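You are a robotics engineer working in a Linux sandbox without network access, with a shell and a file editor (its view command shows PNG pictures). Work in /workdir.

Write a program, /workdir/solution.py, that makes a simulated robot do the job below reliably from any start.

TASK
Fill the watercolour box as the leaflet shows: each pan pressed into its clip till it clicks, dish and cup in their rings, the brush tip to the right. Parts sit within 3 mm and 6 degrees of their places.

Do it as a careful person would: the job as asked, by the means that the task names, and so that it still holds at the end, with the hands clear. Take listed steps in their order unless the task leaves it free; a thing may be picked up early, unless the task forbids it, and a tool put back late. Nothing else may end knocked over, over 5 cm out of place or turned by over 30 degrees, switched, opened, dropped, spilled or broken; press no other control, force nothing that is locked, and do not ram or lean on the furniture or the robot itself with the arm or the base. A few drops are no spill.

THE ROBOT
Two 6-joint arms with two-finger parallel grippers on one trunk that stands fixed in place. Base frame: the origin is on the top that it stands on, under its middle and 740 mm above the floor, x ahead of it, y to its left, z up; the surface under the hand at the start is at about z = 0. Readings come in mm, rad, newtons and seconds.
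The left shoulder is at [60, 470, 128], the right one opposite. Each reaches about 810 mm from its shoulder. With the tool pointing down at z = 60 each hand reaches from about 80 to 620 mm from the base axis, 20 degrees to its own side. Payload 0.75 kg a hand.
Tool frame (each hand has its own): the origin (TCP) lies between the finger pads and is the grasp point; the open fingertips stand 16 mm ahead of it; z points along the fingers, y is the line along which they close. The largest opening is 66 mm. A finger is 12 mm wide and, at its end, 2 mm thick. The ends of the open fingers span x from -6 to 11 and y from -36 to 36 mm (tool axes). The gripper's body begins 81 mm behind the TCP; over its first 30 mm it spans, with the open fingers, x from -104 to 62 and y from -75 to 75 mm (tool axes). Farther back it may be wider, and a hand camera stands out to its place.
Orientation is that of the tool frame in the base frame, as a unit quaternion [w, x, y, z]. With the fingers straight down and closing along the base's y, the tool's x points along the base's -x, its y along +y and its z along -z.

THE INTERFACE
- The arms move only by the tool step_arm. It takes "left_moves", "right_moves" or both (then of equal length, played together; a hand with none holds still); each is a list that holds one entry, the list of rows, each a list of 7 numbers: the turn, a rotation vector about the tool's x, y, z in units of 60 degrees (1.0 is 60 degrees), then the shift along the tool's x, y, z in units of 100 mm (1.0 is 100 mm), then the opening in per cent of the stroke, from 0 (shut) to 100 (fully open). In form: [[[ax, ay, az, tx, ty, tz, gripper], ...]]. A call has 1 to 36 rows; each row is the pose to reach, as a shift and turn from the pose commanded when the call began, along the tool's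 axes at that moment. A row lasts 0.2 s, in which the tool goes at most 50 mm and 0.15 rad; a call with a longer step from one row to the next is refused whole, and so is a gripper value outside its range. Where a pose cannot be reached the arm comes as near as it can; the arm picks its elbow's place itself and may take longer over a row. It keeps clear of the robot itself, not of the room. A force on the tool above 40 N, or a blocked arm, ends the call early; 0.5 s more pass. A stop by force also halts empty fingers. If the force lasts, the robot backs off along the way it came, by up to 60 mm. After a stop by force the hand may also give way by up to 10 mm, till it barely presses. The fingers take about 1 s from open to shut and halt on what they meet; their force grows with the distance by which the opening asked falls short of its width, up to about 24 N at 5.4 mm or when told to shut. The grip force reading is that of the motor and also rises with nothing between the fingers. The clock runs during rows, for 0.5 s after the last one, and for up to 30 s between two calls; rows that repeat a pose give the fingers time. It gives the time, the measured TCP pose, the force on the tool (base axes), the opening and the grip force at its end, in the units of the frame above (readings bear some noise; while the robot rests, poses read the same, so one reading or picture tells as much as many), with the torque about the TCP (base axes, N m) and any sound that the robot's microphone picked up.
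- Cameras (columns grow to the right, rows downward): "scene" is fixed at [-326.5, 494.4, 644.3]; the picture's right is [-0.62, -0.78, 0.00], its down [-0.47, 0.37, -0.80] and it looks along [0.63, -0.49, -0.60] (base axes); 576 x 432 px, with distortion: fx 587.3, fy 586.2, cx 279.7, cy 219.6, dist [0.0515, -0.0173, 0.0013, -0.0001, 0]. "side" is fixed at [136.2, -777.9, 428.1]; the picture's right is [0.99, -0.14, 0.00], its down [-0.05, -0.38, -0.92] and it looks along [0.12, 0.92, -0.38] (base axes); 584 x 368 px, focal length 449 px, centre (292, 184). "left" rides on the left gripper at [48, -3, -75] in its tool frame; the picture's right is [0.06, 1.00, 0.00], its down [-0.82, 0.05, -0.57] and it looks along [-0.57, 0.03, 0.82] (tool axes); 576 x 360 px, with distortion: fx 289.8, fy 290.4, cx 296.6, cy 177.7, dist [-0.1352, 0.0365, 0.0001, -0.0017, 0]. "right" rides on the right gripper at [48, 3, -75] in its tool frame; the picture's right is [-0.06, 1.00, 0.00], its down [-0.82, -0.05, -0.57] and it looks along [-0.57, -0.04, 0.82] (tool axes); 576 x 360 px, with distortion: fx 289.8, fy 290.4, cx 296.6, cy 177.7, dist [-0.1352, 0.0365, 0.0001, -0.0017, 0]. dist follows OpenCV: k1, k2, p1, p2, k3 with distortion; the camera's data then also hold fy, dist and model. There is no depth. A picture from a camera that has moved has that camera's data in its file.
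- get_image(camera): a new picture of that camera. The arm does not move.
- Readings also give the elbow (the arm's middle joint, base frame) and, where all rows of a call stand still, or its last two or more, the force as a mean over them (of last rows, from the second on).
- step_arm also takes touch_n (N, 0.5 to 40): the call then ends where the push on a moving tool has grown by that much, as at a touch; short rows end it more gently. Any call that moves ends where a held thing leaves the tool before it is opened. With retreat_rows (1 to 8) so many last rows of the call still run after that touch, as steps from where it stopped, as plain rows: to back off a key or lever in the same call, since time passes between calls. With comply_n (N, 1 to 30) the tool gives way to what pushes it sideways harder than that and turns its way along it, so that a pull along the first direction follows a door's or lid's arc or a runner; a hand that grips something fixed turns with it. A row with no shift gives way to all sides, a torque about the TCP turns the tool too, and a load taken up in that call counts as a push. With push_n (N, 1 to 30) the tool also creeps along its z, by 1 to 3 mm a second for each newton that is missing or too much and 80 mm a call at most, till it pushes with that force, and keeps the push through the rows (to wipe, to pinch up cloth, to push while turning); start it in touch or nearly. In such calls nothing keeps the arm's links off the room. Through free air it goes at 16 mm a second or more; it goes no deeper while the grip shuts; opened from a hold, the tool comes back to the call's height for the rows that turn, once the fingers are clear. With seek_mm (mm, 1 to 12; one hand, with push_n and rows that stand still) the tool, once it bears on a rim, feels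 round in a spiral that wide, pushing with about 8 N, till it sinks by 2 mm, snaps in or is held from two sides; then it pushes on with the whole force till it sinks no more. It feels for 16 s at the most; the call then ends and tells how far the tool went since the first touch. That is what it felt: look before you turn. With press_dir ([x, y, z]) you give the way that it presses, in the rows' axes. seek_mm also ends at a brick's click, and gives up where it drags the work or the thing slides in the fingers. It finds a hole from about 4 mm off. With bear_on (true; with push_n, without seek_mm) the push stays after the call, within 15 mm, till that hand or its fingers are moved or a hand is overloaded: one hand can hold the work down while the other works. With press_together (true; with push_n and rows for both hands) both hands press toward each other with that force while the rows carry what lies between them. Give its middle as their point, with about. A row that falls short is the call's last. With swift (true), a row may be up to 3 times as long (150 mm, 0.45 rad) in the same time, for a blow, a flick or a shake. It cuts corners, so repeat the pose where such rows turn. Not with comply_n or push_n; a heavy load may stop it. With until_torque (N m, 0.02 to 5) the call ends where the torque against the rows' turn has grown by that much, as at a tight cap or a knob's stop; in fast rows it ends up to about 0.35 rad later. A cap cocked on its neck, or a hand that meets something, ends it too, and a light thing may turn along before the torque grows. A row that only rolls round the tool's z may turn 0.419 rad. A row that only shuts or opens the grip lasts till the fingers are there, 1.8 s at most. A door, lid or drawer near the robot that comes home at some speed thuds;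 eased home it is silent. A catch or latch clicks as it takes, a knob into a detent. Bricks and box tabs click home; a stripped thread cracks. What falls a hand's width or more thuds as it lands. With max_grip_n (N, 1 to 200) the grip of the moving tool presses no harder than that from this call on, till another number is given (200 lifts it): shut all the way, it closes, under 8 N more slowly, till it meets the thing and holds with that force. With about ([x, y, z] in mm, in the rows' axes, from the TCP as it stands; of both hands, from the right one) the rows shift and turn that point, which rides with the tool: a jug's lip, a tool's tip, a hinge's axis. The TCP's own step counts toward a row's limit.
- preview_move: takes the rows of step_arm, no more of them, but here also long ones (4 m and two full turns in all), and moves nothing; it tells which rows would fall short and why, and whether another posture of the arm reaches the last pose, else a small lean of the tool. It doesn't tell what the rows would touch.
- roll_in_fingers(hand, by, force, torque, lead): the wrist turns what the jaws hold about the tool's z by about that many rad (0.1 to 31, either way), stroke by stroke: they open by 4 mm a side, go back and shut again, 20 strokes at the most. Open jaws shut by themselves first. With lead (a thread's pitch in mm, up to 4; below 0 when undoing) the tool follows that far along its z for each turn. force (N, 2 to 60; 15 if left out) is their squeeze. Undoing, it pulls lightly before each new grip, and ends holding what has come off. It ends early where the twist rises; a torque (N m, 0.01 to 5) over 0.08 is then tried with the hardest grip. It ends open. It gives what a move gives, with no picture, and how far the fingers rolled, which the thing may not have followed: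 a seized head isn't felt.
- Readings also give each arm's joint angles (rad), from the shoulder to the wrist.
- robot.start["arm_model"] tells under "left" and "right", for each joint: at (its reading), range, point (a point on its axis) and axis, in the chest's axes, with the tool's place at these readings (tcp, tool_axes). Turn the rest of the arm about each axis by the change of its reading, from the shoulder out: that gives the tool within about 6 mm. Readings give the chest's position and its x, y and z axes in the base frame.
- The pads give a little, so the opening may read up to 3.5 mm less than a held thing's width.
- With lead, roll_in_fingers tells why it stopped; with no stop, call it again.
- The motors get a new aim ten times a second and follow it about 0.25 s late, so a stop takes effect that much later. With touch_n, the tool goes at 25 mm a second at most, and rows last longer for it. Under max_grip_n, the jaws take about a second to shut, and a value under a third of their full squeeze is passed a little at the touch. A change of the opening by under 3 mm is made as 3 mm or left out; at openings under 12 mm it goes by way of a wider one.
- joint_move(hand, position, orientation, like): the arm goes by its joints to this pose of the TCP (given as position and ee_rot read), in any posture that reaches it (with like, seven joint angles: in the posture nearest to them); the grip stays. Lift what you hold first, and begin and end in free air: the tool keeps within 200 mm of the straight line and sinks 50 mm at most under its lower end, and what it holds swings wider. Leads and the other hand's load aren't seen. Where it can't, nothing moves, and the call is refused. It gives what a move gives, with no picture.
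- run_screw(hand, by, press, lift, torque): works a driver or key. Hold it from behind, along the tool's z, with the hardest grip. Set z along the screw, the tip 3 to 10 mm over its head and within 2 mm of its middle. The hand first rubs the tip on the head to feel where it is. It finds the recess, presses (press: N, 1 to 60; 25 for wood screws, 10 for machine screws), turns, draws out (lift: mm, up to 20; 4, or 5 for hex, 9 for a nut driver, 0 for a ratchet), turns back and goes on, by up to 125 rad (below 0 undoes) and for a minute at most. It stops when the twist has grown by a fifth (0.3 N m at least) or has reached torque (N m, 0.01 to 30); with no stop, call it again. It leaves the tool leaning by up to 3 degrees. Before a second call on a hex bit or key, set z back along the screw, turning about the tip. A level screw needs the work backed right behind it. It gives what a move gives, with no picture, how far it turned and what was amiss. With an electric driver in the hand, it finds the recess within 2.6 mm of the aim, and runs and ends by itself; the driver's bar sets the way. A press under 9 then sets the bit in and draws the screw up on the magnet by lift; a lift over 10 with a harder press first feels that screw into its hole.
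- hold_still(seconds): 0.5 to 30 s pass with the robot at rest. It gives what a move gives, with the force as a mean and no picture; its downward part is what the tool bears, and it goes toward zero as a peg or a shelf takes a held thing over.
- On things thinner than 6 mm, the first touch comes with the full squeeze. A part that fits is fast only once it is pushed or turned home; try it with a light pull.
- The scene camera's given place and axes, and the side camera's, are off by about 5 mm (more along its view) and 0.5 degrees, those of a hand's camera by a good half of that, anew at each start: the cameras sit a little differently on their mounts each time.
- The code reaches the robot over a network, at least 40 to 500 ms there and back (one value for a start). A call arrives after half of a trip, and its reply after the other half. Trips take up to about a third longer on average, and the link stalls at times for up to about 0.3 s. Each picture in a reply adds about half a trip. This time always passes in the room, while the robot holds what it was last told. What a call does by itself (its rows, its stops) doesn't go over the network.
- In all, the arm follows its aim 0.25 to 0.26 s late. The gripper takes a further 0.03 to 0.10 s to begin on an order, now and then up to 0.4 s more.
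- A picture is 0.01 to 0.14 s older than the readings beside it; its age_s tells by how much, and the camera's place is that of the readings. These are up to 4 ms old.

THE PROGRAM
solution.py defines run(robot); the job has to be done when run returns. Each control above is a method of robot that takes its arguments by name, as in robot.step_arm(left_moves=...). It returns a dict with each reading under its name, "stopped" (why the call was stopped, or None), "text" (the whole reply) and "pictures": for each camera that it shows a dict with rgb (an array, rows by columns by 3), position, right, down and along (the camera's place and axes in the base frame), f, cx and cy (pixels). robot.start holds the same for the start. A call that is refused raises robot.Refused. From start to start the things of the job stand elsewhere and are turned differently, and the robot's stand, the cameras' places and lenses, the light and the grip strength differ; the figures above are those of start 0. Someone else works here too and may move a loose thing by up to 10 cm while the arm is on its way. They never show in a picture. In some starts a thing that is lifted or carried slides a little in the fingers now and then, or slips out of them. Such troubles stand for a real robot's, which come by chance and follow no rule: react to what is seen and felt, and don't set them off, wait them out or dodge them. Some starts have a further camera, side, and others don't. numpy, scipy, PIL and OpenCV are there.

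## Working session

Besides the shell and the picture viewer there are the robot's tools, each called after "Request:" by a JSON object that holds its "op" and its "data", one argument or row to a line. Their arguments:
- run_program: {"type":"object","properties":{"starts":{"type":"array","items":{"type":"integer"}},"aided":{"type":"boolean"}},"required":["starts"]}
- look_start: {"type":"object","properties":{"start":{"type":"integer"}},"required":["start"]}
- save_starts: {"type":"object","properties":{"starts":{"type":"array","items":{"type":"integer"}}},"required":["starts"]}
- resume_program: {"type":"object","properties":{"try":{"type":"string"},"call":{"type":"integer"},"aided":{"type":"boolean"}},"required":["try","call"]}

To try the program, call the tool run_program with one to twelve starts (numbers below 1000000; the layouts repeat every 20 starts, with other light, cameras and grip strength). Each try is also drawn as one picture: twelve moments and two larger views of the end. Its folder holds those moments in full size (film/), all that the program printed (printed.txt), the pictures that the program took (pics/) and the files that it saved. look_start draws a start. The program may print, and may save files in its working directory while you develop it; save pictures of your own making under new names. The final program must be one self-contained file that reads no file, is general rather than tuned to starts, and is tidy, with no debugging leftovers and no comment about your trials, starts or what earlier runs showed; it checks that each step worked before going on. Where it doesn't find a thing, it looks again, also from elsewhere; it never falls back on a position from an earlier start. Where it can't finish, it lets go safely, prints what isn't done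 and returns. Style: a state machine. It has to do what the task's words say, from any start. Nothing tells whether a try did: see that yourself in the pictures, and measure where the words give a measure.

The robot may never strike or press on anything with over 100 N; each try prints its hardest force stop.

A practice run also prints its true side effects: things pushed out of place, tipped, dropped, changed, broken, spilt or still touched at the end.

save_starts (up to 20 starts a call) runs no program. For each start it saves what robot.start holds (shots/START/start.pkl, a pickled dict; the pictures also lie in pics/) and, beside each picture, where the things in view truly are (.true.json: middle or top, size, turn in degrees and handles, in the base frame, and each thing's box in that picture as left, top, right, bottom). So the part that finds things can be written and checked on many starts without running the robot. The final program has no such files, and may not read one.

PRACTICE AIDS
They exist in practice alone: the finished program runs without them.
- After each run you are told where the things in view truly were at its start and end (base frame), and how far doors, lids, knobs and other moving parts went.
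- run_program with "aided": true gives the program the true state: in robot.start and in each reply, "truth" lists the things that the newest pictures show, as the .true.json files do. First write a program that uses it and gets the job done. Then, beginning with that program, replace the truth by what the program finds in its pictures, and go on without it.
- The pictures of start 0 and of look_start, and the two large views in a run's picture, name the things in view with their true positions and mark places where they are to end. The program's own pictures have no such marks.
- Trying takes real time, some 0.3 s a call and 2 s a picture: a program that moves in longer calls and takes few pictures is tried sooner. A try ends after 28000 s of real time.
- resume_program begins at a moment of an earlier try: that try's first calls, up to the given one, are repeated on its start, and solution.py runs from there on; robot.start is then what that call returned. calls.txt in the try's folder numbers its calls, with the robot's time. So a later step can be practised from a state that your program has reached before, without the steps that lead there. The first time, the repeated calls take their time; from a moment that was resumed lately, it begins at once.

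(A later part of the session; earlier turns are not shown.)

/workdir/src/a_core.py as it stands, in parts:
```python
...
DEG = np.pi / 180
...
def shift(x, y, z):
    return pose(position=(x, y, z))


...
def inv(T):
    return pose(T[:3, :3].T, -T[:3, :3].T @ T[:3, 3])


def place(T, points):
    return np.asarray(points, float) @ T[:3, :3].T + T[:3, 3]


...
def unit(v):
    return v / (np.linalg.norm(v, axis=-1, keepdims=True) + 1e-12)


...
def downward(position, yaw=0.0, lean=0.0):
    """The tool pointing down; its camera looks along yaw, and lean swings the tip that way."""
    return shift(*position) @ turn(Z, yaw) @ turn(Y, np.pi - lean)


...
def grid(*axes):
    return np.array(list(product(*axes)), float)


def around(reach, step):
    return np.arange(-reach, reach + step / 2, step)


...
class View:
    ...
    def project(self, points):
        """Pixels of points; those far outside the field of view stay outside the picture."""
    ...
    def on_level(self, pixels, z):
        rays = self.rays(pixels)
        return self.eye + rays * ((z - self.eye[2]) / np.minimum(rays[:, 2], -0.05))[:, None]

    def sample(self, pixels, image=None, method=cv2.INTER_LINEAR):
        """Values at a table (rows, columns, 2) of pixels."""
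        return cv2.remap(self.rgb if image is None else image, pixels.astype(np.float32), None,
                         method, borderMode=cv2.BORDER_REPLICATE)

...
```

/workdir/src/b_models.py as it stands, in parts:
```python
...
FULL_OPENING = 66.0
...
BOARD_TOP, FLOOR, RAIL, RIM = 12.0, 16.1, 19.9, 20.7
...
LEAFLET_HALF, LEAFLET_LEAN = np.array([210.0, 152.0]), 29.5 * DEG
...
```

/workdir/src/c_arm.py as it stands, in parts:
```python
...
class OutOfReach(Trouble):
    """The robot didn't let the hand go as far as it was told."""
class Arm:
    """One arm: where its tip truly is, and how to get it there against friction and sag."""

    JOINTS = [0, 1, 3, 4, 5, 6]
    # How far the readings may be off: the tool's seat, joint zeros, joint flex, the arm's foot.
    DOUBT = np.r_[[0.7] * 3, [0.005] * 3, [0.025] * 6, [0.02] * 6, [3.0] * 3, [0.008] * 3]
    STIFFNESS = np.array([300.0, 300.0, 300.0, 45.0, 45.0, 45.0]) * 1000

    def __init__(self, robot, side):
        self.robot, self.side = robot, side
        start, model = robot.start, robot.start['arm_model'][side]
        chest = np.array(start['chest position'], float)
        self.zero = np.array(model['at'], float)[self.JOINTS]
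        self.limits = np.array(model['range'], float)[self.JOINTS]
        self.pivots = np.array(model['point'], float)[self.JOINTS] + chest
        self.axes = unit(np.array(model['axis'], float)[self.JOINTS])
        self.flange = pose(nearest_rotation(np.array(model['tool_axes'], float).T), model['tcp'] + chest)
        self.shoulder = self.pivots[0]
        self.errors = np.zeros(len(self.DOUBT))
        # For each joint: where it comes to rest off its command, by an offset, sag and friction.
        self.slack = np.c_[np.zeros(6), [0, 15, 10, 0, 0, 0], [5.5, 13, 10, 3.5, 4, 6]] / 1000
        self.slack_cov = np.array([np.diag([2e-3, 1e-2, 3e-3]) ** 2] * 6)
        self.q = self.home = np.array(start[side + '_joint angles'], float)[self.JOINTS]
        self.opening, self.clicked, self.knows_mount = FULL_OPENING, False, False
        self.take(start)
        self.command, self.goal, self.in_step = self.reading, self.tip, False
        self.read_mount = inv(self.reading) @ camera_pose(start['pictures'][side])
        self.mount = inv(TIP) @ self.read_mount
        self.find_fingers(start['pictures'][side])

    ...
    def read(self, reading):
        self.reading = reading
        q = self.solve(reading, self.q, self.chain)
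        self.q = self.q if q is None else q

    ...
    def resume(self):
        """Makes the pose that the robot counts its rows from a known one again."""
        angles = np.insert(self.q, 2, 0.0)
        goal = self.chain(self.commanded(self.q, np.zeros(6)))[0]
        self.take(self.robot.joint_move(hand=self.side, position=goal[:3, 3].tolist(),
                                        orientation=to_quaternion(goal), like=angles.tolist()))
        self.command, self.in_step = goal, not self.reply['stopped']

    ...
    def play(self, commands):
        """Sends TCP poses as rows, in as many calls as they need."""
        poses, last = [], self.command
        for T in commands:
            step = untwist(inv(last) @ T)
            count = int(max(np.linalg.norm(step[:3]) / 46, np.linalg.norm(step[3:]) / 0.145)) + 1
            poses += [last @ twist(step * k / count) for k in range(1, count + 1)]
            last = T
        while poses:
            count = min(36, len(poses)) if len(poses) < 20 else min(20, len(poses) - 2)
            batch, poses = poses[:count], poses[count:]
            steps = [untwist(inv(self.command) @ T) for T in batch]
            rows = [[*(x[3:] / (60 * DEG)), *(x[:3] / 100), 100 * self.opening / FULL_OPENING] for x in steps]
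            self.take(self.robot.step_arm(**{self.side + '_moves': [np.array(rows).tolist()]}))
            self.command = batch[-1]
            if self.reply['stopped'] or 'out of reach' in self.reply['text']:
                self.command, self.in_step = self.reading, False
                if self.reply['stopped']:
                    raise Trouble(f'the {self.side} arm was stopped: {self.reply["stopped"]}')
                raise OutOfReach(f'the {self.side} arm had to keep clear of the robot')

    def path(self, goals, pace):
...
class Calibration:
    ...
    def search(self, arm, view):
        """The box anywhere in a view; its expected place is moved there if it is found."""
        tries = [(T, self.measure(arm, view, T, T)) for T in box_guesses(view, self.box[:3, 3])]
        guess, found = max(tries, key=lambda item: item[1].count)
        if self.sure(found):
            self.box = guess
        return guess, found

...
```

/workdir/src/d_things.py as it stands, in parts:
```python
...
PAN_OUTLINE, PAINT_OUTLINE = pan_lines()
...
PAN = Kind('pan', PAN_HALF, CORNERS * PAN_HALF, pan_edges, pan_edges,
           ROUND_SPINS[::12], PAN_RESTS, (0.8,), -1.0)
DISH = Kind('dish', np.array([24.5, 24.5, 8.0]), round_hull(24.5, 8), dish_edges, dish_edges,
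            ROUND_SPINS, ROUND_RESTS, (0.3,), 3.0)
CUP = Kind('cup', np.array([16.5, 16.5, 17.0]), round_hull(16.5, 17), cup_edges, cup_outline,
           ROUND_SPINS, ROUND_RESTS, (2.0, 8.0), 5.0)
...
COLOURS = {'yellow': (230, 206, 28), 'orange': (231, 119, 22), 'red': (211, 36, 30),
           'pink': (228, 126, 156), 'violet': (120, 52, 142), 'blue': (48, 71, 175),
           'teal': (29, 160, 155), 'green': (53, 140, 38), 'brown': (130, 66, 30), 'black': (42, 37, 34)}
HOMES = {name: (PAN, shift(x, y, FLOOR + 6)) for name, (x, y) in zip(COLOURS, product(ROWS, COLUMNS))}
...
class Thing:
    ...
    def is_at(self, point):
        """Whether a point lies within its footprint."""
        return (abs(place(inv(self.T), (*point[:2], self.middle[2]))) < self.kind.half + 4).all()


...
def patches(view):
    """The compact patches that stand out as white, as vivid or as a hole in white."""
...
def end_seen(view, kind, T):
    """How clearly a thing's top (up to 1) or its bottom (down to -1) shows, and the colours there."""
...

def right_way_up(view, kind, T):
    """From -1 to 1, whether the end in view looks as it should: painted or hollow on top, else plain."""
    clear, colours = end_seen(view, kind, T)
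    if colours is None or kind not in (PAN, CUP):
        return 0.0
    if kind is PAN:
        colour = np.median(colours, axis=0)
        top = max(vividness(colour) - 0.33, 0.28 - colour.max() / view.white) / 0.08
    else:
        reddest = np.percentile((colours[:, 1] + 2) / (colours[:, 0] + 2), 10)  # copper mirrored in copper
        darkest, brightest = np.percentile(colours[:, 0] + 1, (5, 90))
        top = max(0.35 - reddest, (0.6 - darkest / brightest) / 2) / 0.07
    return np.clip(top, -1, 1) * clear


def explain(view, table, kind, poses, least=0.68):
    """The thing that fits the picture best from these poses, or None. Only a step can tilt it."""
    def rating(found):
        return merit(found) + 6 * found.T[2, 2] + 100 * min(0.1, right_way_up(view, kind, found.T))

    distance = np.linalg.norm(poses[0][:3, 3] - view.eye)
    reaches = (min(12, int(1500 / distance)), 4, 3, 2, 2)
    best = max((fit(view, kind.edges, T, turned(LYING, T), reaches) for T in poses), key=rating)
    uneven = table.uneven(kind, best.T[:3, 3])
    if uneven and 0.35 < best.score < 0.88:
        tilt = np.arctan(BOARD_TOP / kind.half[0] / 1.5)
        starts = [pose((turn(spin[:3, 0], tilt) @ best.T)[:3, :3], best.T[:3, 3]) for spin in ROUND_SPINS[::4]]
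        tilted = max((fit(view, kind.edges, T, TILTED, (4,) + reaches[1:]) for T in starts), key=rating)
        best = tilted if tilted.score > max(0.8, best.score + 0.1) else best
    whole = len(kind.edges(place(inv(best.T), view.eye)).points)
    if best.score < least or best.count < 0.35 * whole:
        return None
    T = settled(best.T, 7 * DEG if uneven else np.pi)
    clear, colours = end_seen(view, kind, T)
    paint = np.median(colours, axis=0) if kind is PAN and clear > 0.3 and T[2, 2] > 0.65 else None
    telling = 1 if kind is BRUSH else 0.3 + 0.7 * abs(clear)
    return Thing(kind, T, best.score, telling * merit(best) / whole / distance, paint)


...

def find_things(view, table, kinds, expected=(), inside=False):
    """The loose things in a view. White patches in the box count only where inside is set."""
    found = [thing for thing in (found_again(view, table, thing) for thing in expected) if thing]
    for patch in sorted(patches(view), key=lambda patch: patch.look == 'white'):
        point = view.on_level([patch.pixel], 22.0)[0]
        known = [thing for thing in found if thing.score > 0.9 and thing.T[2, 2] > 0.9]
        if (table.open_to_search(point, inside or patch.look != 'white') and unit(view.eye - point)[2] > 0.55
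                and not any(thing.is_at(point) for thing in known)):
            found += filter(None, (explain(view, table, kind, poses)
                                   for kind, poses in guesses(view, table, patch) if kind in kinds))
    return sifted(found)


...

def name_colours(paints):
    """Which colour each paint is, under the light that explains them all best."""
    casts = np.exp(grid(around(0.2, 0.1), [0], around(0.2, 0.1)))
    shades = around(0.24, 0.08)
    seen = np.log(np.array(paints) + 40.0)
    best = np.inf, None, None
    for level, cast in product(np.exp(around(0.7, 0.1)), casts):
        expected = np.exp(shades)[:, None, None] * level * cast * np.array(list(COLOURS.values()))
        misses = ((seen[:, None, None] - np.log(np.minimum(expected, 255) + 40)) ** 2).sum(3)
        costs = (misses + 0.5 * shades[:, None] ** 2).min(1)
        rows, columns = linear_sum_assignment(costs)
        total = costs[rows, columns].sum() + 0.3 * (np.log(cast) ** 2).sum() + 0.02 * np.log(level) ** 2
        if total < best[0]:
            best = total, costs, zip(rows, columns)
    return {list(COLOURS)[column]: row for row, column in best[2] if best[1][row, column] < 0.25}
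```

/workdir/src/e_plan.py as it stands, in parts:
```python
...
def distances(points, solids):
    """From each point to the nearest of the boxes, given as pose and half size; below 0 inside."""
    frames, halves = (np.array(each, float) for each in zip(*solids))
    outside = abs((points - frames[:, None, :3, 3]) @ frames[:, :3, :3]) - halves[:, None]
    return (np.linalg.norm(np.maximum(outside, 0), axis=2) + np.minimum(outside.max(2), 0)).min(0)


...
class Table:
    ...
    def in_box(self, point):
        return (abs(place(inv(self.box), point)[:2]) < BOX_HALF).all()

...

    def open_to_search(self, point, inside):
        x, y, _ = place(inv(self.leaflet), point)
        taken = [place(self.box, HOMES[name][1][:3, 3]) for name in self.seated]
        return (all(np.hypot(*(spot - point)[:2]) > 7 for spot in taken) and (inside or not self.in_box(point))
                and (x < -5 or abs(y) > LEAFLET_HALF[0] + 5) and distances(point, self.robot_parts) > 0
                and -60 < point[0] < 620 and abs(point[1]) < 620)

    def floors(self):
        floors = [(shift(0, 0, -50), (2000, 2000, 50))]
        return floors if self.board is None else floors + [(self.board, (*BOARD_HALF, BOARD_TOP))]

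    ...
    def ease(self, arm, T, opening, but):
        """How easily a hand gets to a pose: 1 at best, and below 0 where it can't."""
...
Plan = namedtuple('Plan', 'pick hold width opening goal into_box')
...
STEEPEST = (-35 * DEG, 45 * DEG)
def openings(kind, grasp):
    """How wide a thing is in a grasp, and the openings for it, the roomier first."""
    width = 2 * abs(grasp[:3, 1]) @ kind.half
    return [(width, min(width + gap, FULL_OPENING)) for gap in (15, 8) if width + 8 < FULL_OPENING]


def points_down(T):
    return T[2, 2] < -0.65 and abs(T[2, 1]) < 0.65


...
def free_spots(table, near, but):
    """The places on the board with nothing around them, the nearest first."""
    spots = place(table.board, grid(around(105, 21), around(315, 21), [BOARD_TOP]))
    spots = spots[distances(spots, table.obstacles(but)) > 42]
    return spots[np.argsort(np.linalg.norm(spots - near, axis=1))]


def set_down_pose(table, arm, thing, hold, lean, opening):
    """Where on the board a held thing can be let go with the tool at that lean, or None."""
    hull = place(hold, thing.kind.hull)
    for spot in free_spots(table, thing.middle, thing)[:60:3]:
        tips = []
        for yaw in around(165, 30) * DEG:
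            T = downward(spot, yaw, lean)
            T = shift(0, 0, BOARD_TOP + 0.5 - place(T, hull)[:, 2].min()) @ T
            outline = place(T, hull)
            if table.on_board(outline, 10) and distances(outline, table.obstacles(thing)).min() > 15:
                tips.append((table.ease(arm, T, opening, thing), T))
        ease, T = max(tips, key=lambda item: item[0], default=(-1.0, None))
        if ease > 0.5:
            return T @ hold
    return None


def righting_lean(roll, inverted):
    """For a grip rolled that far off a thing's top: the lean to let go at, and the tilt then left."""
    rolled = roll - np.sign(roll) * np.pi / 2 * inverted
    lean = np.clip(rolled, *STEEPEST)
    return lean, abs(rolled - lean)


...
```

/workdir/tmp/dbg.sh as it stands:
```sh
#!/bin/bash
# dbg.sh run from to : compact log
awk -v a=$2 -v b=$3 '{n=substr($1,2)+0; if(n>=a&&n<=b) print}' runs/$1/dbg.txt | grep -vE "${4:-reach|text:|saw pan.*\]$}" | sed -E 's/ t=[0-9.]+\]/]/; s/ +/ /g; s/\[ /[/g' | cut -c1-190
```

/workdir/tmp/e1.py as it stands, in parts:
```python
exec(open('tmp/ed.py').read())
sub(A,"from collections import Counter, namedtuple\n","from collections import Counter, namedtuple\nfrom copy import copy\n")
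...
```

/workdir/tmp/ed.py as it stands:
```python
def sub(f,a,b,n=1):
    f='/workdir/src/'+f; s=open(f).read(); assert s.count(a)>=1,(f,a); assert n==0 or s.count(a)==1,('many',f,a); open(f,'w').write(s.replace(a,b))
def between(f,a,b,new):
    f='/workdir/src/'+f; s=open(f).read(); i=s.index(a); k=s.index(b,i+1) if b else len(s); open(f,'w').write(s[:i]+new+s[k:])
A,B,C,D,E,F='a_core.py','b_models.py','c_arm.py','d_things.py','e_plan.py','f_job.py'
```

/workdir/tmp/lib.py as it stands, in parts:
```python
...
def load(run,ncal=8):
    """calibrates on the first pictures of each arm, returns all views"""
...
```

View /workdir/tmp/o.png

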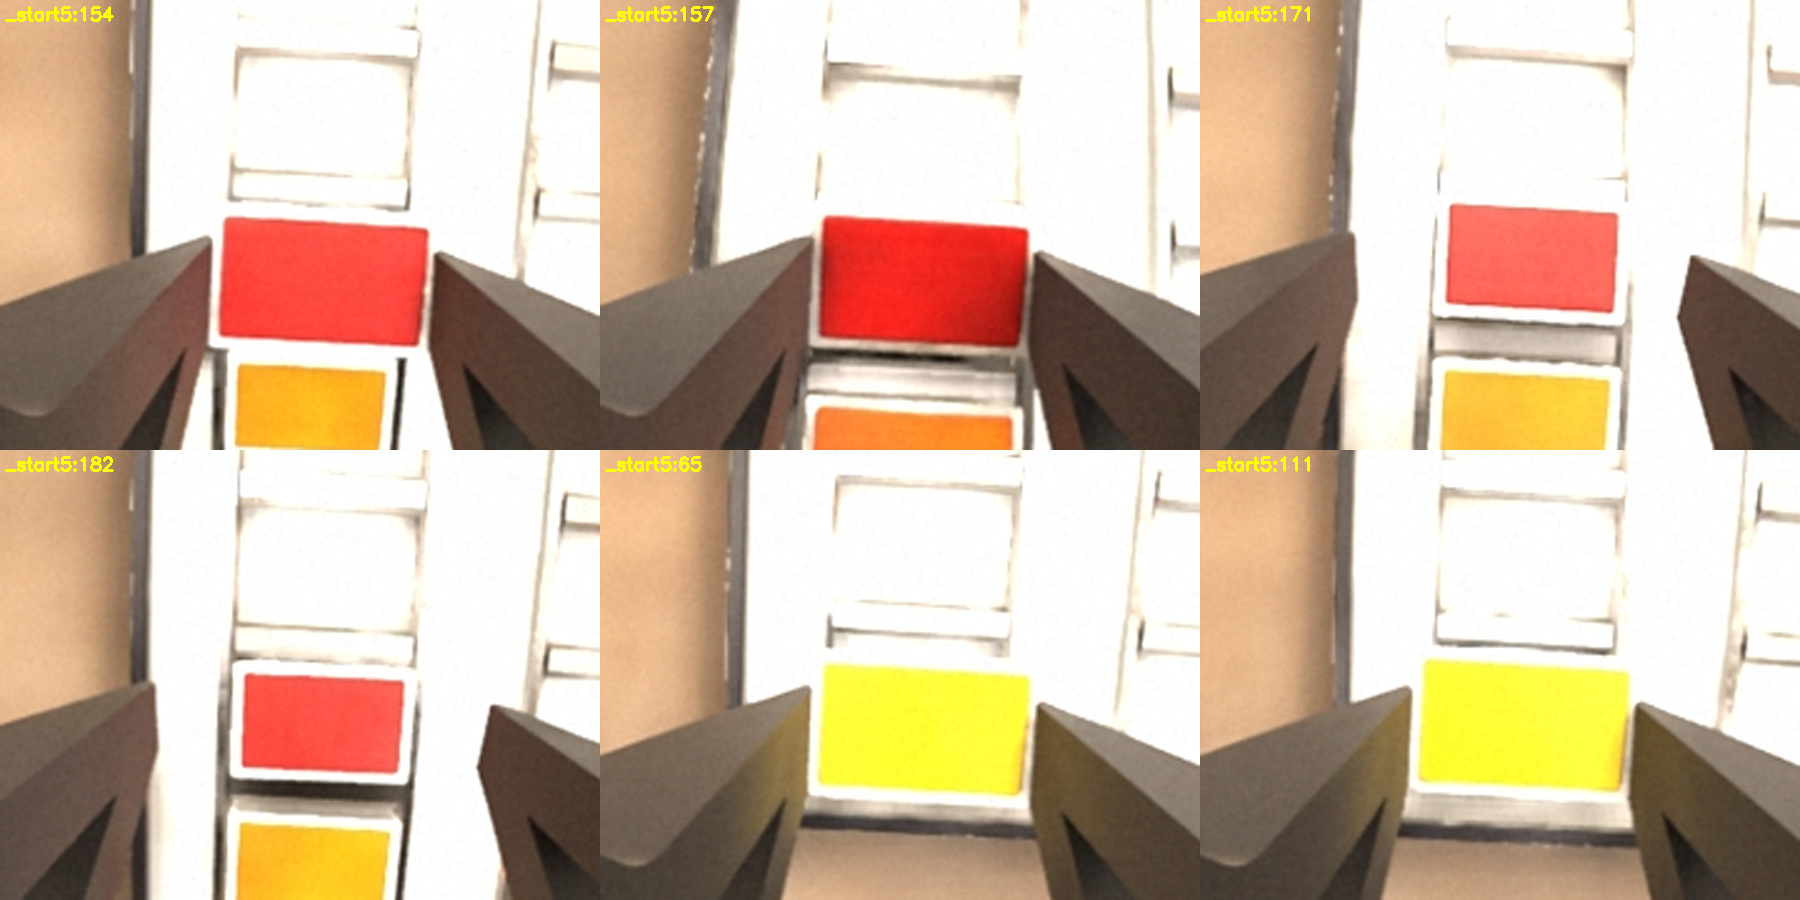

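```bash
cd /workdir; export OMP_NUM_THREADS=1 OPENBLAS_NUM_THREADS=1; cat > tmp/t3.py <<'EOF'
import pickle,sys,re,numpy as np
for run,name in [a.split(':') for a in sys.argv[1:]]:
    L=open(f'runs/{run}/dbg.txt').read().split('\n'); k=[i for i,l in enumerate(L) if l.endswith('== press '+name)][0]
    st,log=pickle.load(open(f'runs/{run}/log.pkl','rb')); print('#',run,name)
    s=max(i for i in range(k) if 'held' in L[i]); e=min([i for i in range(k,len(L)) if '== choose' in L[i] or 'TROUBLE' in L[i]])
    for l in L[s:e]:
        if re.search('reach|text: (?!heard)|==',l): continue
        print(re.sub(r' +',' ',re.sub(r' t=[\d.]+','',l))[:120],end='')
        if ' home ' in l or ' held ' in l:
            n,kw,r=log[int(l[1:].split()[0])-1]; b=[t for t in r['truth'] if 'paint box' in t['name']][0]
            print('  T',[(np.subtract(t['centre'],b['centre']).tolist(),t['yaw']-b['yaw'],t['tilt']) for t in r['truth'] if t['name']=='paint pan' and t['centre'][2]>22],end='')
        print()
EOF
python3 tmp/t3.py 014_start15:black 014_start17:black 014_start18:violet 014_start6:blue 013_start14:orange 012_start0:blue
```

```text
# 014_start15 black
[553] held [-0.28 -0.01 -1.17 0.16 0.81 -0.09] 1.0 134  T [([-12.0, -24.0, 9.0], -1.0, 2), ([-8.0, 168.0, 7.0], 188.0, 90)]
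[553] box [ 0.06 -0.26 0.13 -0.1 0.06 0.03] 0.75 115
[553] off [-1.96 0.03 7. ]
[556] down [ 0.15 1.6 -0.3 ] [ 1.16 -3.15 6.67]
[557] press 16 [296.92 -64.62 22.64] [ 0.73 -2.99 13.91]
[558] press 22 [296.78 -64.48 22.6 ] [ 1.85 -5.93 16.81]
[559] press 28 [296.73 -64.19 22.6 ] [ 1.86 -5.57 20.31]
[560] press 33 [296.59 -63.59 22.1 ] [ 3.61 -9.47 23.61]
[561] press 38 [296.36 -62.96 22.07] [ 3.56 -9.15 27.35]
[566] box [-0.6 2.09 -0.31 0.04 -0.03 -0.18] 0.87 209
[566] home black [-0.5 0.97 -0.29 0.14 0.6 0.03] 1.0 192  T [([-7.0, 166.0, 7.0], 189.0, 90)]
[570] press 16 [296.39 -68.43 29.42] [ 3.69 -8.52 14.9 ]
[571] press 22 [296.16 -67.9 29.39] [ 3.01 -7.79 17.72]
[572] press 28 [295.41 -66.64 29.51] [ 2.07 -5.63 20.92]
[573] press 33 [295.17 -66.2 29.48] [ 4.04 -9.12 24.08]
[574] press 38 [294.92 -65.65 29.31] [ 4.48 -11.02 28.89]
[577] box [-0.13 0.5 0.44 0.24 0.12 0.01] 0.79 189
[577] home black [-0.56 1.69 -0.41 -0.11 0.01 -0.12] 1.0 192  T [([-7.0, 166.0, 7.0], 189.0, 90)]
[577] saw pan [295.3 -61.83 21.49 -0. -0. 5.42] 1.0 [148.56 81.68 45.77]
[577] saw pan [ 293.73 -39.14 27.13 -160.4 -10.94 22.11] 0.94 None
# 014_start17 black
[911] held [ 3.25 -0.01 -1.43 -0.01 0.98 0.02] 0.97 141  T [([-13.0, -23.0, 13.0], 180.0, 2)]
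[911] box [ 0.18 0.85 -0.2 -0.1 -0.19 -0.11] 0.8 172
[911] off [-1.28 -0.87 10.48]
[915] down [ 0.19 -0.55 0.99] [ 0.79 -2.03 10.2 ]
[916] press 16 [226.93 -10.46 22.33] [ 0.64 -3.32 14.23]
[917] press 22 [226.77 -10.42 22.19] [ 0.9 -2.97 18.6 ]
[918] press 28 [226.58 -10.27 22.18] [ 1.62 -5.02 22.89]
[919] press 33 [226.29 -10.12 22.16] [ 2.38 -7.87 23.1 ]
[920] press 38 [226.06 -10. 22.07] [ 3.46 -11.3 29.99]
[922] text: heard: snap
# 014_start18 violet
[182] held [ 0.39 0.02 -2.49 -0.08 -1.18 0.21] 0.99 114  T [([46.0, -23.0, 13.0], 180.0, 0)]
[182] box [-0.2 0.44 -1.04 -0.01 0.06 0.02] 0.79 139
[182] off [ 1.6 -0.93 10.57]
[187] down [-1.29 0.57 0.4 ] [ 2.21 -3.64 9.17]
[188] press 16 [339.74 -57.42 22.17] [ 1.19 -3.41 13.41]
[189] press 22 [339.21 -57.19 21.64] [ 2.07 -4.95 17.15]
[190] press 28 [339.12 -56.95 21.5 ] [ 4.21 -8.66 21.59]
[191] press 33 [338.92 -56.6 21.44] [ 3.42 -7.58 24.11]
[192] press 38 [338.88 -56.41 21.24] [ 3.69 -8.06 25.39]
[194] text: heard: snap
[197] box [-0.69 1.21 0.01 0.1 0.11 0.11] 0.82 283
[197] home violet [-0.1 1.02 -0.16 0.1 -0.06 0.13] 1.0 172  T []
# 014_start6 blue
[182] held [ 0.3 0.02 -2.06 0.14 -0.68 0.02] 1.0 115  T [([-10.0, 80.0, 12.0], 180.0, 3)]
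[182] box [ 0.14 -0.08 -0.19 -0.12 -0.06 -0.05] 0.85 155
[182] off [-0.25 -1.27 9.07]
[188] down [-1.17 1.21 0. ] [-1.39 2.09 8.8 ]
[189] press 16 [289.08 -10.84 23.02] [ 0.62 -3.49 14.69]
[190] press 22 [289.21 -10.74 23.04] [ 2.55 -6.81 19.04]
[191] press 28 [288.94 -9.93 23.04] [ 0.9 -5.56 21.51]
[192] press 33 [289.05 -9.71 23.01] [ 2.04 -7.25 26.09]
[193] press 38 [289.08 -9.43 22.95] [ 1.61 -6.58 30.11]
[198] box [ 0.16 0.33 0.23 -0.01 0.12 -0.03] 0.85 191
[198] home blue [-2.49 0.49 0.3 -0.32 -0.72 0.57] 1.0 192  T [([-12.0, 82.0, 3.0], 180.0, 0)]
[202] text: heard: snap
[202] press 16 [290.98 -15.83 29.13] [ 1.14 -4.28 14.45]
[205] box [ 0.11 0.31 -0.14 0.01 0.18 0.01] 0.87 206
[205] home blue [-2.2 0.34 -0.82 0.6 -0.5 0.5 ] 1.0 192  T []
# 013_start14 orange
[87] held [ 0.11 -0. 3.76 -0.21 0.42 -0.22] 1.0 146  T [([42.0, 56.0, 11.0], 180.0, 3)]
[87] box [-0.08 0.11 0.02 0.1 0.1 0. ] 0.83 208
[87] off [-1.7 0.61 9.06]
[90] down [0.06 0.29 1.09] [ 1.88 -2.81 6.9 ]
[91] press 16 [288.2 17.65 27.87] [ 0.81 -2.82 13.03]
[92] press 22 [288.08 18.03 27.71] [ 1.44 -4.77 16.56]
[93] press 28 [287.85 19.67 25.7 ] [ 3.24 -7.89 16.94]
[94] press 33 [287.68 22.03 21.78] [ 3.51 -7.36 22.61]
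[95] press 38 [287.44 22.4 21.65] [ 4.43 -8.82 26.83]
[100] box [-0.83 1.04 0.19 -0.02 -0.02 0.2 ] 0.89 247
[100] home orange [ 0.12 0.21 1.4 0.22 -0.75 1.25] 1.0 172  T [([44.0, 56.0, 3.0], 181.0, 0)]
[105] text: heard: snap
[105] press 16 [286.51 12.3 29.04] [ 1.05 -3.07 13.56]
[109] box [-0.01 0.26 -0.13 -0.06 -0.02 0.06] 0.86 289
[109] home orange [-0.05 0.36 0.11 1.13 0.81 1.02] 0.99 191  T []
# 012_start0 blue
[181] held [ 1.13 0.06 -2.15 -0.1 1.09 -0.26] 0.99 137  T [([-13.0, 82.0, 10.0], 0.0, 2)]
[181] box [ 0.17 0.12 0.14 -0. 0. -0.05] 0.92 161
[181] off [-0.04 0.29 8.07]
[183] down [-0.64 -0.29 0.82] [ 1.4 -1.82 8.62]
[184] press 16 [-0.87 -0.11 0.54] [ 1.81 -4.11 13.61]
[185] press 22 [-0.85 -0.02 -0.16] [ 2.83 -5.4 17.7 ]
[186] press 28 [-0.97 0.21 -0.2 ] [ 2.8 -5.06 21.07]
[187] text: heard: snap
[187] press 34 [-1.14 0.47 -0.27] [ 3.75 -7.18 27.19]
[188] text: heard: pop
[189] text: heard: snap
[192] box [-0.51 0.5 -0.08 0.01 0.01 0.1 ] 0.92 197
[192] home blue [-0.39 0.49 -0.16 0.83 -0.31 -0.84] 1.0 192  T []
```

```bash
cd /workdir; tmp/dbg.sh 014_start5 182 187 "reach|text:"; echo; tmp/dbg.sh 014_start8 60 140 "reach|press|held|off |box|down" | head -50
```

```text
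[182] box [-0.66 0.88 -0. -0.08 0.01 -0.02] 0.7 251
[182] home red [-0.37 0.32 0.83 0.32 0.58 0.86] 1.0 192
[182] saw pan [340.67 -6.24 23.1 -0. -0. 1.26] 1.0 [254.36 83.73 72.39]
[182] saw pan [305.34 109.98 17.61 0. 0. 0.44] 0.98 [76.82 69.93 65.02]
[182] saw pan [340.19 -27.14 34.93 68.54 69.76 -68.54] 0.74 None
[182] == choose red
[182] == examine red
[185] == choose red
[185] == examine red
[187] saw pan [194.36 105.87 18.22 31.46 177.24 0. ] 0.96 None
[187] saw pan [305.18 109.77 17.35 -0. 0. 0.47] 1.0 [97.61 88.42 81.9 ]
[187] saw pan [193.7 163.79 17.5 -0. -0. 110.06] 0.97 [238.57 140.89 82.36]
[187] saw pan [336.25 51.56 26.32 -0. 0. 179.93] 0.76 [254.07 253.88 129.66]
[187] == choose red
[187] == plan_grip red
[187] plan left [194.36 105.87 18.22 31.46 177.24 0. ] pick [0.66 -0.24 -0.71] hold [0. 0. 1. 68.89 0. -166.31] 34.0 [256.09 148.85 27.5 11.78 -89.45 11.78] False
[187] == approach red

[61] grip 28.8 [0.88 -0.1 2.63]
[62] == carry yellow
[66] == insert yellow
[71] text: heard: snap
[71] == release yellow
[73] TROUBLE the left arm had to keep clear of the robot
[73] == recover yellow
[78] saw pan [345. 45.52 24.27 0. -0. 0.21] 0.99 [233.46 202.86 22.93]
[78] saw pan [311.28 111.66 17.97 0. -0. 0.4 ] 1.0 [37.97 32.18 27.74]
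[78] saw pan [423.54 80.41 17.85 0. 0. 55.65] 0.99 [223.47 39.05 28.8 ]
[78] saw pan [283.6 225.12 18.2 -0. 0. 7.08] 1.0 [53.4 142.74 36.22]
[78] saw pan [290.27 45.95 25.74 180.01 1.23 0. ] 1.0 None
[78] saw pan [293.26 -1.69 25.72 0.46 -180.01 -0. ] 0.96 None
[78] saw pan [289.51 23.55 26.25 180.01 0.44 -0. ] 0.99 None
[78] saw pan [293.64 -26.12 25.53 180.01 0.61 -0. ] 0.93 None
[78] saw pan [341.93 -26.6 25.47 180.01 0.95 -0. ] 0.85 None
[78] saw pan [342.57 -50.47 25.91 180.01 -1.11 0. ] 0.75 None
[78] saw pan [364.08 286.92 17.96 0. 0. 151.68] 1.0 [123.12 56.55 142.46]
[78] saw pan [291.17 -48.65 29.24 90.01 0.32 0.32] 0.77 None
[78] == prepare yellow
[78] == choose yellow
[78] == examine yellow
[80] saw pan [423.6 81.16 18.75 0. 0. 55.83] 0.99 [217.54 37.66 28.05]
[80] saw pan [345.91 46.59 23.22 0. 0. 0.13] 0.8 [227.38 200.21 41.69]
[80] saw pan [346.75 -39.58 23.68 167.62 0.72 -0.02] 0.88 None
[80] saw pan [347.48 -22.68 29.57 -0.84 -126.91 126.91] 0.79 None
[80] saw pan [165.56 31.99 5.73 -0. 0. 149.4 ] 0.85 [221.41 131.14 158.23]
[80] saw pan [293.79 9.28 25.78 0.47 -180.01 0. ] 0.8 None
[80] saw pan [293.84 -14.32 25.78 0.43 180.01 0. ] 0.74 None
[80] == choose yellow
[80] == plan_grip yellow
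[80] plan left [345.91 46.59 23.22 0. 0. 0.13] pick [-0. 0.34 -0.94] hold [-0.86 0. 2.36 -116.41 116.41 -20.53] 45.0 [44. 82. 22.1 0. -0. 180.01] True
[80] == approach yellow
[82] saw pan [345.84 45.47 22.58 0. 0. 0.34] 1.0 [226.28 196.25 7.12]
[82] saw pan [423.45 80.54 17.93 -0. -0. 55.66] 1.0 [212.84 34.08 24.89]
[82] saw pan [346.28 -2.35 20.82 -176.86 -5.22 -10.73] 0.85 None
[82] saw pan [346.08 -24.1 25.37 180.01 0.59 0. ] 0.83 None
[82] saw pan [346.94 29.4 39.22 65.92 50.22 -61.65] 0.81 None
[82] tri [345.93 45.59 22.1 0. 0. 0.36]
[82] hover [-1.32 0.02 0.71 0.08 0. -0.21]
[82] == grip yellow
[88] grip 28.8 [4.53 -8.15 -0.23]
[89] == carry yellow
[93] search [176.96 -173.91 0.16 -0.02 0.01 12.89] 0.34 64
[95] search [588.73 -70.09 -0.01 -0.04 0.02 -1.18] 0.39 176
[97] search [598.02 -197.2 0.28 0.06 -0.09 13.79] 0.3 231
[99] search [534.27 -198.9 -0.02 0. -0. 0.47] 0.44 81
[101] search [584.02 109.4 -3.35 -0.12 0.44 -1.86] 0.31 147
[101] == give_up yellow
[102] text: heard: pop
```

```bash
cd /workdir; grep -h "REFUSED" runs/01[234]*/dbg.txt | cut -c1-220 | sed -E 's/^\[[0-9]+ t=[0-9.]+\]//' | sort | uniq -c | sort -rn | head; grep -H "out of reach" runs/01[234]*/dbg.txt | cut -c1-230 | sed -E 's/ t=[0-9.]+//; s/runs.//; s/dbg.txt//' | awk '{k=$1; if(c[substr(k,1,11)]++<7) print}'
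```

```text
014_start13/:[1150]   text: left hand out of reach, approached as far as the arm can: row 3 (row 3: the arm is stretched; short by 16.0 mm and 0.0 rad)
014_start13/:[1152]   text: left hand out of reach, approached as far as the arm can: row 2 (row 2: the arm is stretched; short by 15.0 mm and 0.0 rad)
014_start13/:[1154]   text: left hand out of reach, approached as far as the arm can: row 2 (row 2: the arm is stretched; short by 16.0 mm and 0.0 rad)
014_start13/:[1156]   text: left hand out of reach, approached as far as the arm can: row 1 (row 1: the arm is stretched; short by 7.0 mm and 0.0 rad)
014_start13/:[1158]   text: left hand out of reach, approached as far as the arm can: row 2 (row 2: the arm is stretched; short by 16.0 mm and 0.0 rad)
014_start13/:[1160]   text: left hand out of reach, approached as far as the arm can: row 1 (row 1: the arm is stretched; short by 5.0 mm and 0.0 rad)
014_start13/:[1162]   text: left hand out of reach, approached as far as the arm can: row 1 (row 1: the arm is stretched; short by 7.0 mm and 0.0 rad)
014_start17/:[117]   text: left hand out of reach, approached as far as the arm can: row 1 (row 1: the arm can't take that pose from this posture; short by 0.0 mm and 0.052 rad)
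014_start17/:[858]   text: left hand out of reach, approached as far as the arm can: row 1 (row 1: the arm can't take that pose from this posture; short by 0.0 mm and 0.052 rad)
014_start17/:[922]   text: left hand out of reach, approached as far as the arm can: row 1 (row 1: the arm can't take that pose from this posture; short by 0.0 mm and 0.07 rad)
014_start17/:[1074]   text: left hand out of reach, approached as far as the arm can: row 1 (row 1: the arm can't take that pose from this posture; short by 0.0 mm and 0.052 rad)
014_start18/:[222]   text: left hand out of reach, approached as far as the arm can: row 1 (row 1: the arm can't take that pose from this posture; short by 0.0 mm and 0.052 rad)
014_start18/:[388]   text: left hand out of reach, approached as far as the arm can: row 1 (row 1: the arm can't take that pose from this posture; short by 0.0 mm and 0.052 rad)
014_start8/:[73]   text: left hand out of reach, approached as far as the arm can: row 1 (row 1: the arm can't take that pose from this posture; short by 0.0 mm and 0.052 rad)
```

```bash
cd /workdir; export OMP_NUM_THREADS=1; for r in 012_start0 013_start14 014_start4 014_start5 014_start6 014_start13 014_start15 014_start17 014_start18 014_start8; do echo -n "$r cal: "; grep -h "   cal " runs/$r/dbg.txt | head -15 | sed -E 's/.*cal \((np.float64\()?0\.([0-9][0-9]).*/\2/; s/.*None/--/' | tr '\n' ' '; echo -n " box: ";  grep -h "   box" runs/$r/dbg.txt | head -22| sed -E 's/.*\] 0\.([0-9]+) .*/\1/' | tr '\n' ' '; echo; done; python3 - <<'EOF'
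import pickle,collections
c=collections.Counter()
for run in '014_start17 014_start18 014_start5 014_start13 014_start15'.split():
    st,log=pickle.load(open(f'runs/{run}/log.pkl','rb'))
    for n,kw,r in log:
        if not isinstance(r,tuple) and r.get('heard'): c[n,str(r['heard'])]+=1
print(c); print([ (k) for k in [r for n,kw,r in log if n=='get_image'][0]])
EOF
```

```text
012_start0 cal: 94 94 96 92 95 85 89 87 80 81 78 87 81 79 85  box: 87 73 86 82 75 8 85 83 88 93 8 88 79 75 8 92 92 92 92 89 91 87 
013_start14 cal: 94 95 90 90 91 88 84 90 76 81 81 89 88 88 89  box: 83 73 8 89 83 89 86 87 8 84 89 75 93 78 77 81 83 9 88 89 88 88 
014_start4 cal: 92 92 91 86 87 79 [20 t=38.9]    cal (np.float64(0.8), 412) 75 68 69 63 85 74 80 83  box: 67 76 77 71 68 73 72 63 7 74 67 68 75 67 68 76 81 93 95 76 82 83 
014_start5 cal: 95 96 93 87 87 79 83 63 65 53 47 72 58 70 75  box: 54 46 44 41 43 46 52 52 6 57 62 67 61 46 51 7 56 53 6 52 49 55 
014_start6 cal: 94 95 94 90 90 87 86 78 72 72 67 86 75 84 82  box: 78 76 78 82 76 85 8 76 83 78 78 84 67 64 77 74 85 85 85 87 88 88 
014_start13 cal: 94 96 93 88 88 86 79 81 74 74 76 88 82 85 88  box: 78 72 79 83 79 85 84 8 86 
014_start15 cal: 95 96 92 88 86 80 82 74 71 60 59 74 68 77 83  box: 7 71 78 76 7 83 81 78 78 76 74 83 7 67 79 84 87 84 87 89 79 8 
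014_start17 cal: 94 95 96 88 92 89 85 80 71 72 75 84 67 79 78  box: 68 71 73 75 7 78 81 8 73 74 66 78 84 9 8 78 81 73 85 89 91 75 
014_start18 cal: 94 96 93 86 87 84 84 77 71 72 72 86 76 84 87  box: 79 79 78 8 76 82 85 79 8 87 79 74 86 85 79 82 9 77 83 75 67 78 
014_start8 cal: 94 94 94 88 89 90 85 82 70 79 84 89 88 86 88  box: 81 78 31 
Counter({('step_arm', 'snap'): 42, ('step_arm', 'pop'): 7})
['stopped', 'text', 'taken', 'truth', 'pictures']
```

```bash
cd /workdir; export OMP_NUM_THREADS=1; python3 - <<'EOF'
import pickle,numpy as np,cv2
R=[]
for s in range(80):
    st=pickle.load(open(f'shots/{s}/start.pkl','rb'))
    for c in('left','right'):
        im=st['pictures'][c]['rgb'].astype(float); g=im.mean(2)
        f=g[270:350,130:190]  # finger
        lap=cv2.Laplacian(g,cv2.CV_64F); 
        R.append((s,c,np.median(g[:170]),np.percentile(g,5),(im.max(2)>=253).mean(),np.median(abs(lap[:150]))))
R.sort(key=lambda r:-r[2])
for r in R[:14]+R[-8:]: print(r[0],r[1],*np.round(r[2:],2))
print(np.percentile([r[2] for r in R],[10,50,90]), np.percentile([r[5] for r in R],[10,50,90,100]))
print([(r[0],r[1],round(r[2])) for r in R if r[0] in(0,4,5,6,8,13,14,15,17,18)])
EOF
```

```text
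5 left 208.67 47.0 0.44 3.0
37 right 181.67 22.0 0.0 2.67
12 right 178.0 20.0 0.0 4.0
20 right 177.33 20.67 0.0 2.0
7 right 167.33 21.0 0.0 4.33
65 left 158.67 15.0 0.0 2.0
47 right 158.0 17.67 0.0 1.33
32 left 157.67 18.0 0.0 5.0
1 left 156.67 18.67 0.0 1.67
24 right 156.33 17.0 0.0 1.67
44 left 154.33 20.33 0.0 1.33
63 left 151.67 22.0 0.03 2.33
32 right 151.0 16.67 0.0 2.33
21 left 150.33 19.33 0.0 1.67
33 right 85.67 12.67 0.0 2.0
79 right 84.67 11.33 0.0 2.0
41 right 82.33 13.0 0.0 2.0
6 right 78.33 12.33 0.0 2.67
55 right 77.67 9.33 0.0 5.33
13 right 77.33 12.67 0.0 2.33
48 right 70.0 9.67 0.0 3.67
40 right 62.0 5.67 0.0 2.0
[ 88.6        111.16666667 148.16666667] [1.66666667 2.66666667 5.         6.        ]
[(5, 'left', 209), (15, 'left', 147), (13, 'left', 145), (0, 'left', 134), (8, 'left', 124), (18, 'left', 123), (4, 'left', 120), (15, 'right', 117), (18, 'right', 115), (17, 'right', 114), (5, 'right', 110), (14, 'left', 108), (8, 'right', 107), (4, 'right', 101), (17, 'left', 100), (14, 'right', 97), (6, 'left', 91), (0, 'right', 90), (6, 'right', 78), (13, 'right', 77)]
```

```bash
cd /workdir; export OMP_NUM_THREADS=1 OPENBLAS_NUM_THREADS=1; cat > tmp/e2.py <<'EOF'
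exec(open('tmp/ed.py').read())
# ---- things
between(D,"def right_way_up(","def explain(",'''def painted(view, T, colours):
    """Above 0 where the end of a pan that has these colours is unlike its white rim."""
    ends = PAINT_OUTLINE.points * [1, 1, np.sign(place(inv(T), view.eye)[2])]
    across = view.sample(view.project(place(T, ends[:, None] + np.arange(-1, 3, 0.5)[:, None]
                                            * PAINT_OUTLINE.across[:, None])))
    rim = np.percentile(across[np.arange(len(across)), across.min(2).argmax(1)], 75, axis=0)
    red, green, blue = (np.median(colours, axis=0) + 1) / (rim + 1)
    return max((0.9 - min(red, green, blue)) / 0.05, (min(red, blue) - green - 0.01) / 0.008)  # pink glares


def hollow(colours):
    """Above 0 where the end of the cup is uneven, or as red as copper mirrored in copper."""
    reddest = np.percentile((colours[:, 1] + 2) / (colours[:, 0] + 2), 10)
    darkest, brightest = np.percentile(colours[:, 0] + 1, (5, 90))
    return max(0.35 - reddest, (0.6 - darkest / brightest) / 2) / 0.07


def right_way_up(view, kind, T):
    """From -1 to 1, whether the end in view looks as it should: painted or hollow on top, else plain."""
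    clear, colours = end_seen(view, kind, T)
    if colours is None or kind not in (PAN, CUP):
        return 0.0
    return clear * np.clip(painted(view, T, colours) if kind is PAN else hollow(colours), -1, 1)


''')
between(D,"def find_things(","def name_colours(",'''def find_things(view, table, kinds, settled_things=(), inside=False):
    """The loose things in a view, besides those already made out; in the box only where inside is set."""
    found = list(settled_things)
    for patch in sorted(patches(view), key=lambda patch: patch.look == 'white'):
        point = view.on_level([patch.pixel], 22.0)[0]
        sure = [thing for thing in found if thing in settled_things or thing.score > 0.9 < thing.T[2, 2]]
        if table.open_to_search(point, view.eye, inside) and not any(thing.is_at(point) for thing in sure):
            things = [explain(view, table, kind, poses)
                      for kind, poses in guesses(view, table, patch) if kind in kinds]
            found += [thing for thing in things if thing and table.has_room_for(thing)]
    return sifted(found)


def sifted(things):
    """Of things that were seen in the same place, the one that was seen best."""
    kept = []
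    for thing in sorted(things, key=lambda thing: -thing.quality * (1 + thing.known)):
        same = [other for other in kept if other.is_at(thing.middle) or thing.is_at(other.middle)
                or other.kind is thing.kind is not PAN]
        if not same:
            kept.append(thing)
    return kept


''')
between(D,"def name_colours(",None,'''def name_colours(paints):
    """Which colour each paint is, under the light that explains them all best."""
    casts = np.exp(grid(around(0.2, 0.1), [0], around(0.2, 0.1)))
    shades, sheens = grid(around(0.24, 0.08), (0, 12, 25, 45)).T[..., None]
    lit = np.exp(shades[..., None]) * (np.array(list(COLOURS.values())) + sheens[..., None])
    seen = np.log(np.array(paints) + 40.0)
    best = np.inf, None, None
    for level, cast in product(np.exp(around(0.8, 0.1)), casts):
        misses = ((seen[:, None, None] - np.log(np.minimum(level * cast * lit, 255) + 40)) ** 2).sum(3)
        costs = (misses + 0.5 * shades ** 2 + 2e-5 * sheens ** 2).min(1)
        rows, columns = linear_sum_assignment(costs)
        total = costs[rows, columns].sum() + 0.3 * (np.log(cast) ** 2).sum() + 0.02 * np.log(level) ** 2
        if total < best[0]:
            best = total, costs, zip(rows, columns)
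    return {list(COLOURS)[column]: row for row, column in best[2] if best[1][row, column] < 0.25}
''')
# ---- table
between(E,"    def open_to_search(","    def floors(",'''    def open_to_search(self, point, eye, inside):
        """Whether a patch that is seen at a point can be a loose thing."""
        sight = unit(eye - point)
        x, y, _ = place(inv(self.leaflet), point)
        if self.in_box(point):
            tops = [place(self.box @ HOMES[name][1], thing.kind.half * Z) for name, thing in self.seated.items()]
            return inside and sight[2] > 0.75 and all(np.linalg.norm(np.cross(top - point, sight)) > 8
                                                      for top in tops)
        return (sight[2] > 0.55 and (x < -5 or abs(y) > LEAFLET_HALF[0] + 5)
                and distances(point, self.robot_parts) > 0 and -60 < point[0] < 620 and abs(point[1]) < 620)

    def has_room_for(self, thing):
        """Whether a thing isn't a picture on the leaflet, a seated thing or an empty clip or ring."""
        x, y, _ = place(inv(self.leaflet), thing.middle)
        white = thing.kind is DISH or not thing.known
        homes = [place(self.box, home[:3, 3]) for name, (kind, home) in HOMES.items()
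                 if name in self.seated or (white and kind is PAN)]
        return ((x < -3 or abs(y) > LEAFLET_HALF[0])
                and all(np.hypot(*(home - thing.middle)[:2]) > 9 for home in homes))

''')
between(E,"def righting_lean(",None,'''def tipping(kind, grasp, quarters):
    """To lay a gripped thing down so many quarter turns from upright: the lean to let go at,
    and the tilt then left, as a share of the tilt from which it would fall back."""
    roll = np.arctan2(grasp[2, 0], -grasp[2, 2])
    wanted = roll - np.sign(roll) * quarters * np.pi / 2
    lean = np.clip(wanted, *STEEPEST)
    balance = np.arctan2(abs(np.cross(Z, grasp[:3, 1])) @ kind.half, kind.half[2])
    return lean, abs(wanted - lean) / (np.pi / 2 - balance if quarters == 1 else balance)


def plan_set_down(table, arm, thing):
    """A grip that sets a thing down in a free place, a quarter turn nearer to upright if that can be."""
    kind, options = thing.kind, []
    lies = round(between(thing.T[:3, 2], Z) / (np.pi / 2))
    for way, roll in product(around(135, 90) + 45, np.arange(-180, 180, 5) * DEG):
        grasp = downward((0, 0, 0), way * DEG, roll) @ shift(0, 0, kind.beyond)
        for quarters, spin in product({lies, max(lies - 1, 0)}, kind.spins):
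            lean, tilt = tipping(kind, grasp, quarters)
            pick = thing.T @ spin @ grasp
            for narrow, (width, opening) in enumerate(openings(kind, grasp)):
                if tilt < 0.68 and points_down(pick):
                    cost = 10 * quarters + 1.5 * tilt + 2 * abs(pick[2, 1]) + 0.4 * abs(pick[2, 0] + 0.1)
                    options.append((cost + 0.3 * narrow - width / 100, pick, inv(grasp), width, opening, lean))
    for _, pick, hold, width, opening, lean in sorted(options, key=lambda option: option[0]):
        if table.ease(arm, pick, opening, thing) >= 0:
            goal = set_down_pose(table, arm, thing, hold, lean, opening)
            if goal is not None:
                return Plan(pick, hold, width, opening, goal, False)
    return None
''')
sub(E,'''    hull = place(hold, thing.kind.hull)
    for spot in free_spots(table, thing.middle, thing)[:60:3]:''','''    hull = place(hold, thing.kind.hull)
    handy = (thing.middle + (*arm.shoulder[:2] * [0, 0.45] + [280, 0], BOARD_TOP)) / 2
    for spot in free_spots(table, handy, thing)[:60:3]:''')
# ---- arm
sub(C,"STIFFNESS = np.array([300.0, 300.0, 300.0, 45.0, 45.0, 45.0]) * 1000","STIFFNESS = np.array([215.0, 215.0, 215.0, 78.0, 78.0, 78.0]) * 1000")
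sub(C,'''                raise OutOfReach(f'the {self.side} arm had to keep clear of the robot')
''','''                if any(float(mm) > 1 for mm in re.findall(r'short by ([\\d.]+) mm', self.reply['text'])):
                    raise OutOfReach(f'the {self.side} arm was held back')
''')
sub(C,'''        """Makes the pose that the robot counts its rows from a known one again."""
        angles''','''        """Makes the pose that the robot counts its rows from a known one again, if it has been lost."""
        if self.in_step:
            return
        angles''')
sub(C,"        self.opening, self.clicked, self.knows_mount = FULL_OPENING, False, False\n","        self.opening, self.clicked, self.knows_mount, self.clarity = FULL_OPENING, False, False, 1.0\n")
EOF
python3 tmp/e2.py; grep -h "out of reach" runs/00*/printed.txt runs/*/calls.txt runs/*/dbg.txt 2>/dev/null | sed -E 's/.*\(row [0-9]+: //; s/[0-9]+\.[0-9]+/N/g' | sort | uniq -c | cut -c1-200; python3 - <<'EOF'
import pickle,glob,re,collections
c=collections.Counter()
for f in glob.glob('/workdir/runs/0*/log.pkl'):
    if '/014' in f: continue
    try: st,log=pickle.load(open(f,'rb'))
    except Exception as e: print(f,e); continue
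    for n,kw,r in log:
        if isinstance(r,dict) and 'out of reach' in r['text'] and n=='step_arm':
            print(f[14:26],[l for l in r['text'].split('\n') if 'out of reach' in l][0][:250])
EOF
```

```text
      7 the arm can't take that pose from this posture; short by N mm and N rad)
     26 the arm is stretched; short by N mm and N rad)
/workdir/runs/004_start12/log.pkl too many values to unpack (expected 2)
/workdir/runs/004_start5/log.pkl too many values to unpack (expected 2)
/workdir/runs/004_start4/log.pkl too many values to unpack (expected 2)
013_start6/l left hand out of reach, approached as far as the arm can: row 14 (row 14: the arm would meet the robot's body; short by 13.0 mm and 0.017 rad)
013_start6/l left hand out of reach, approached as far as the arm can: row 4 (row 4: the arm would meet the robot's body; short by 8.0 mm and 0.017 rad)
013_start6/l left hand out of reach, approached as far as the arm can: row 4 (row 4: the arm would meet the robot's body; short by 6.0 mm and 0.017 rad)
/workdir/runs/005_start11/log.pkl too many values to unpack (expected 2)
/workdir/runs/004_start0/log.pkl too many values to unpack (expected 2)
/workdir/runs/003_start11/log.pkl too many values to unpack (expected 2)
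```

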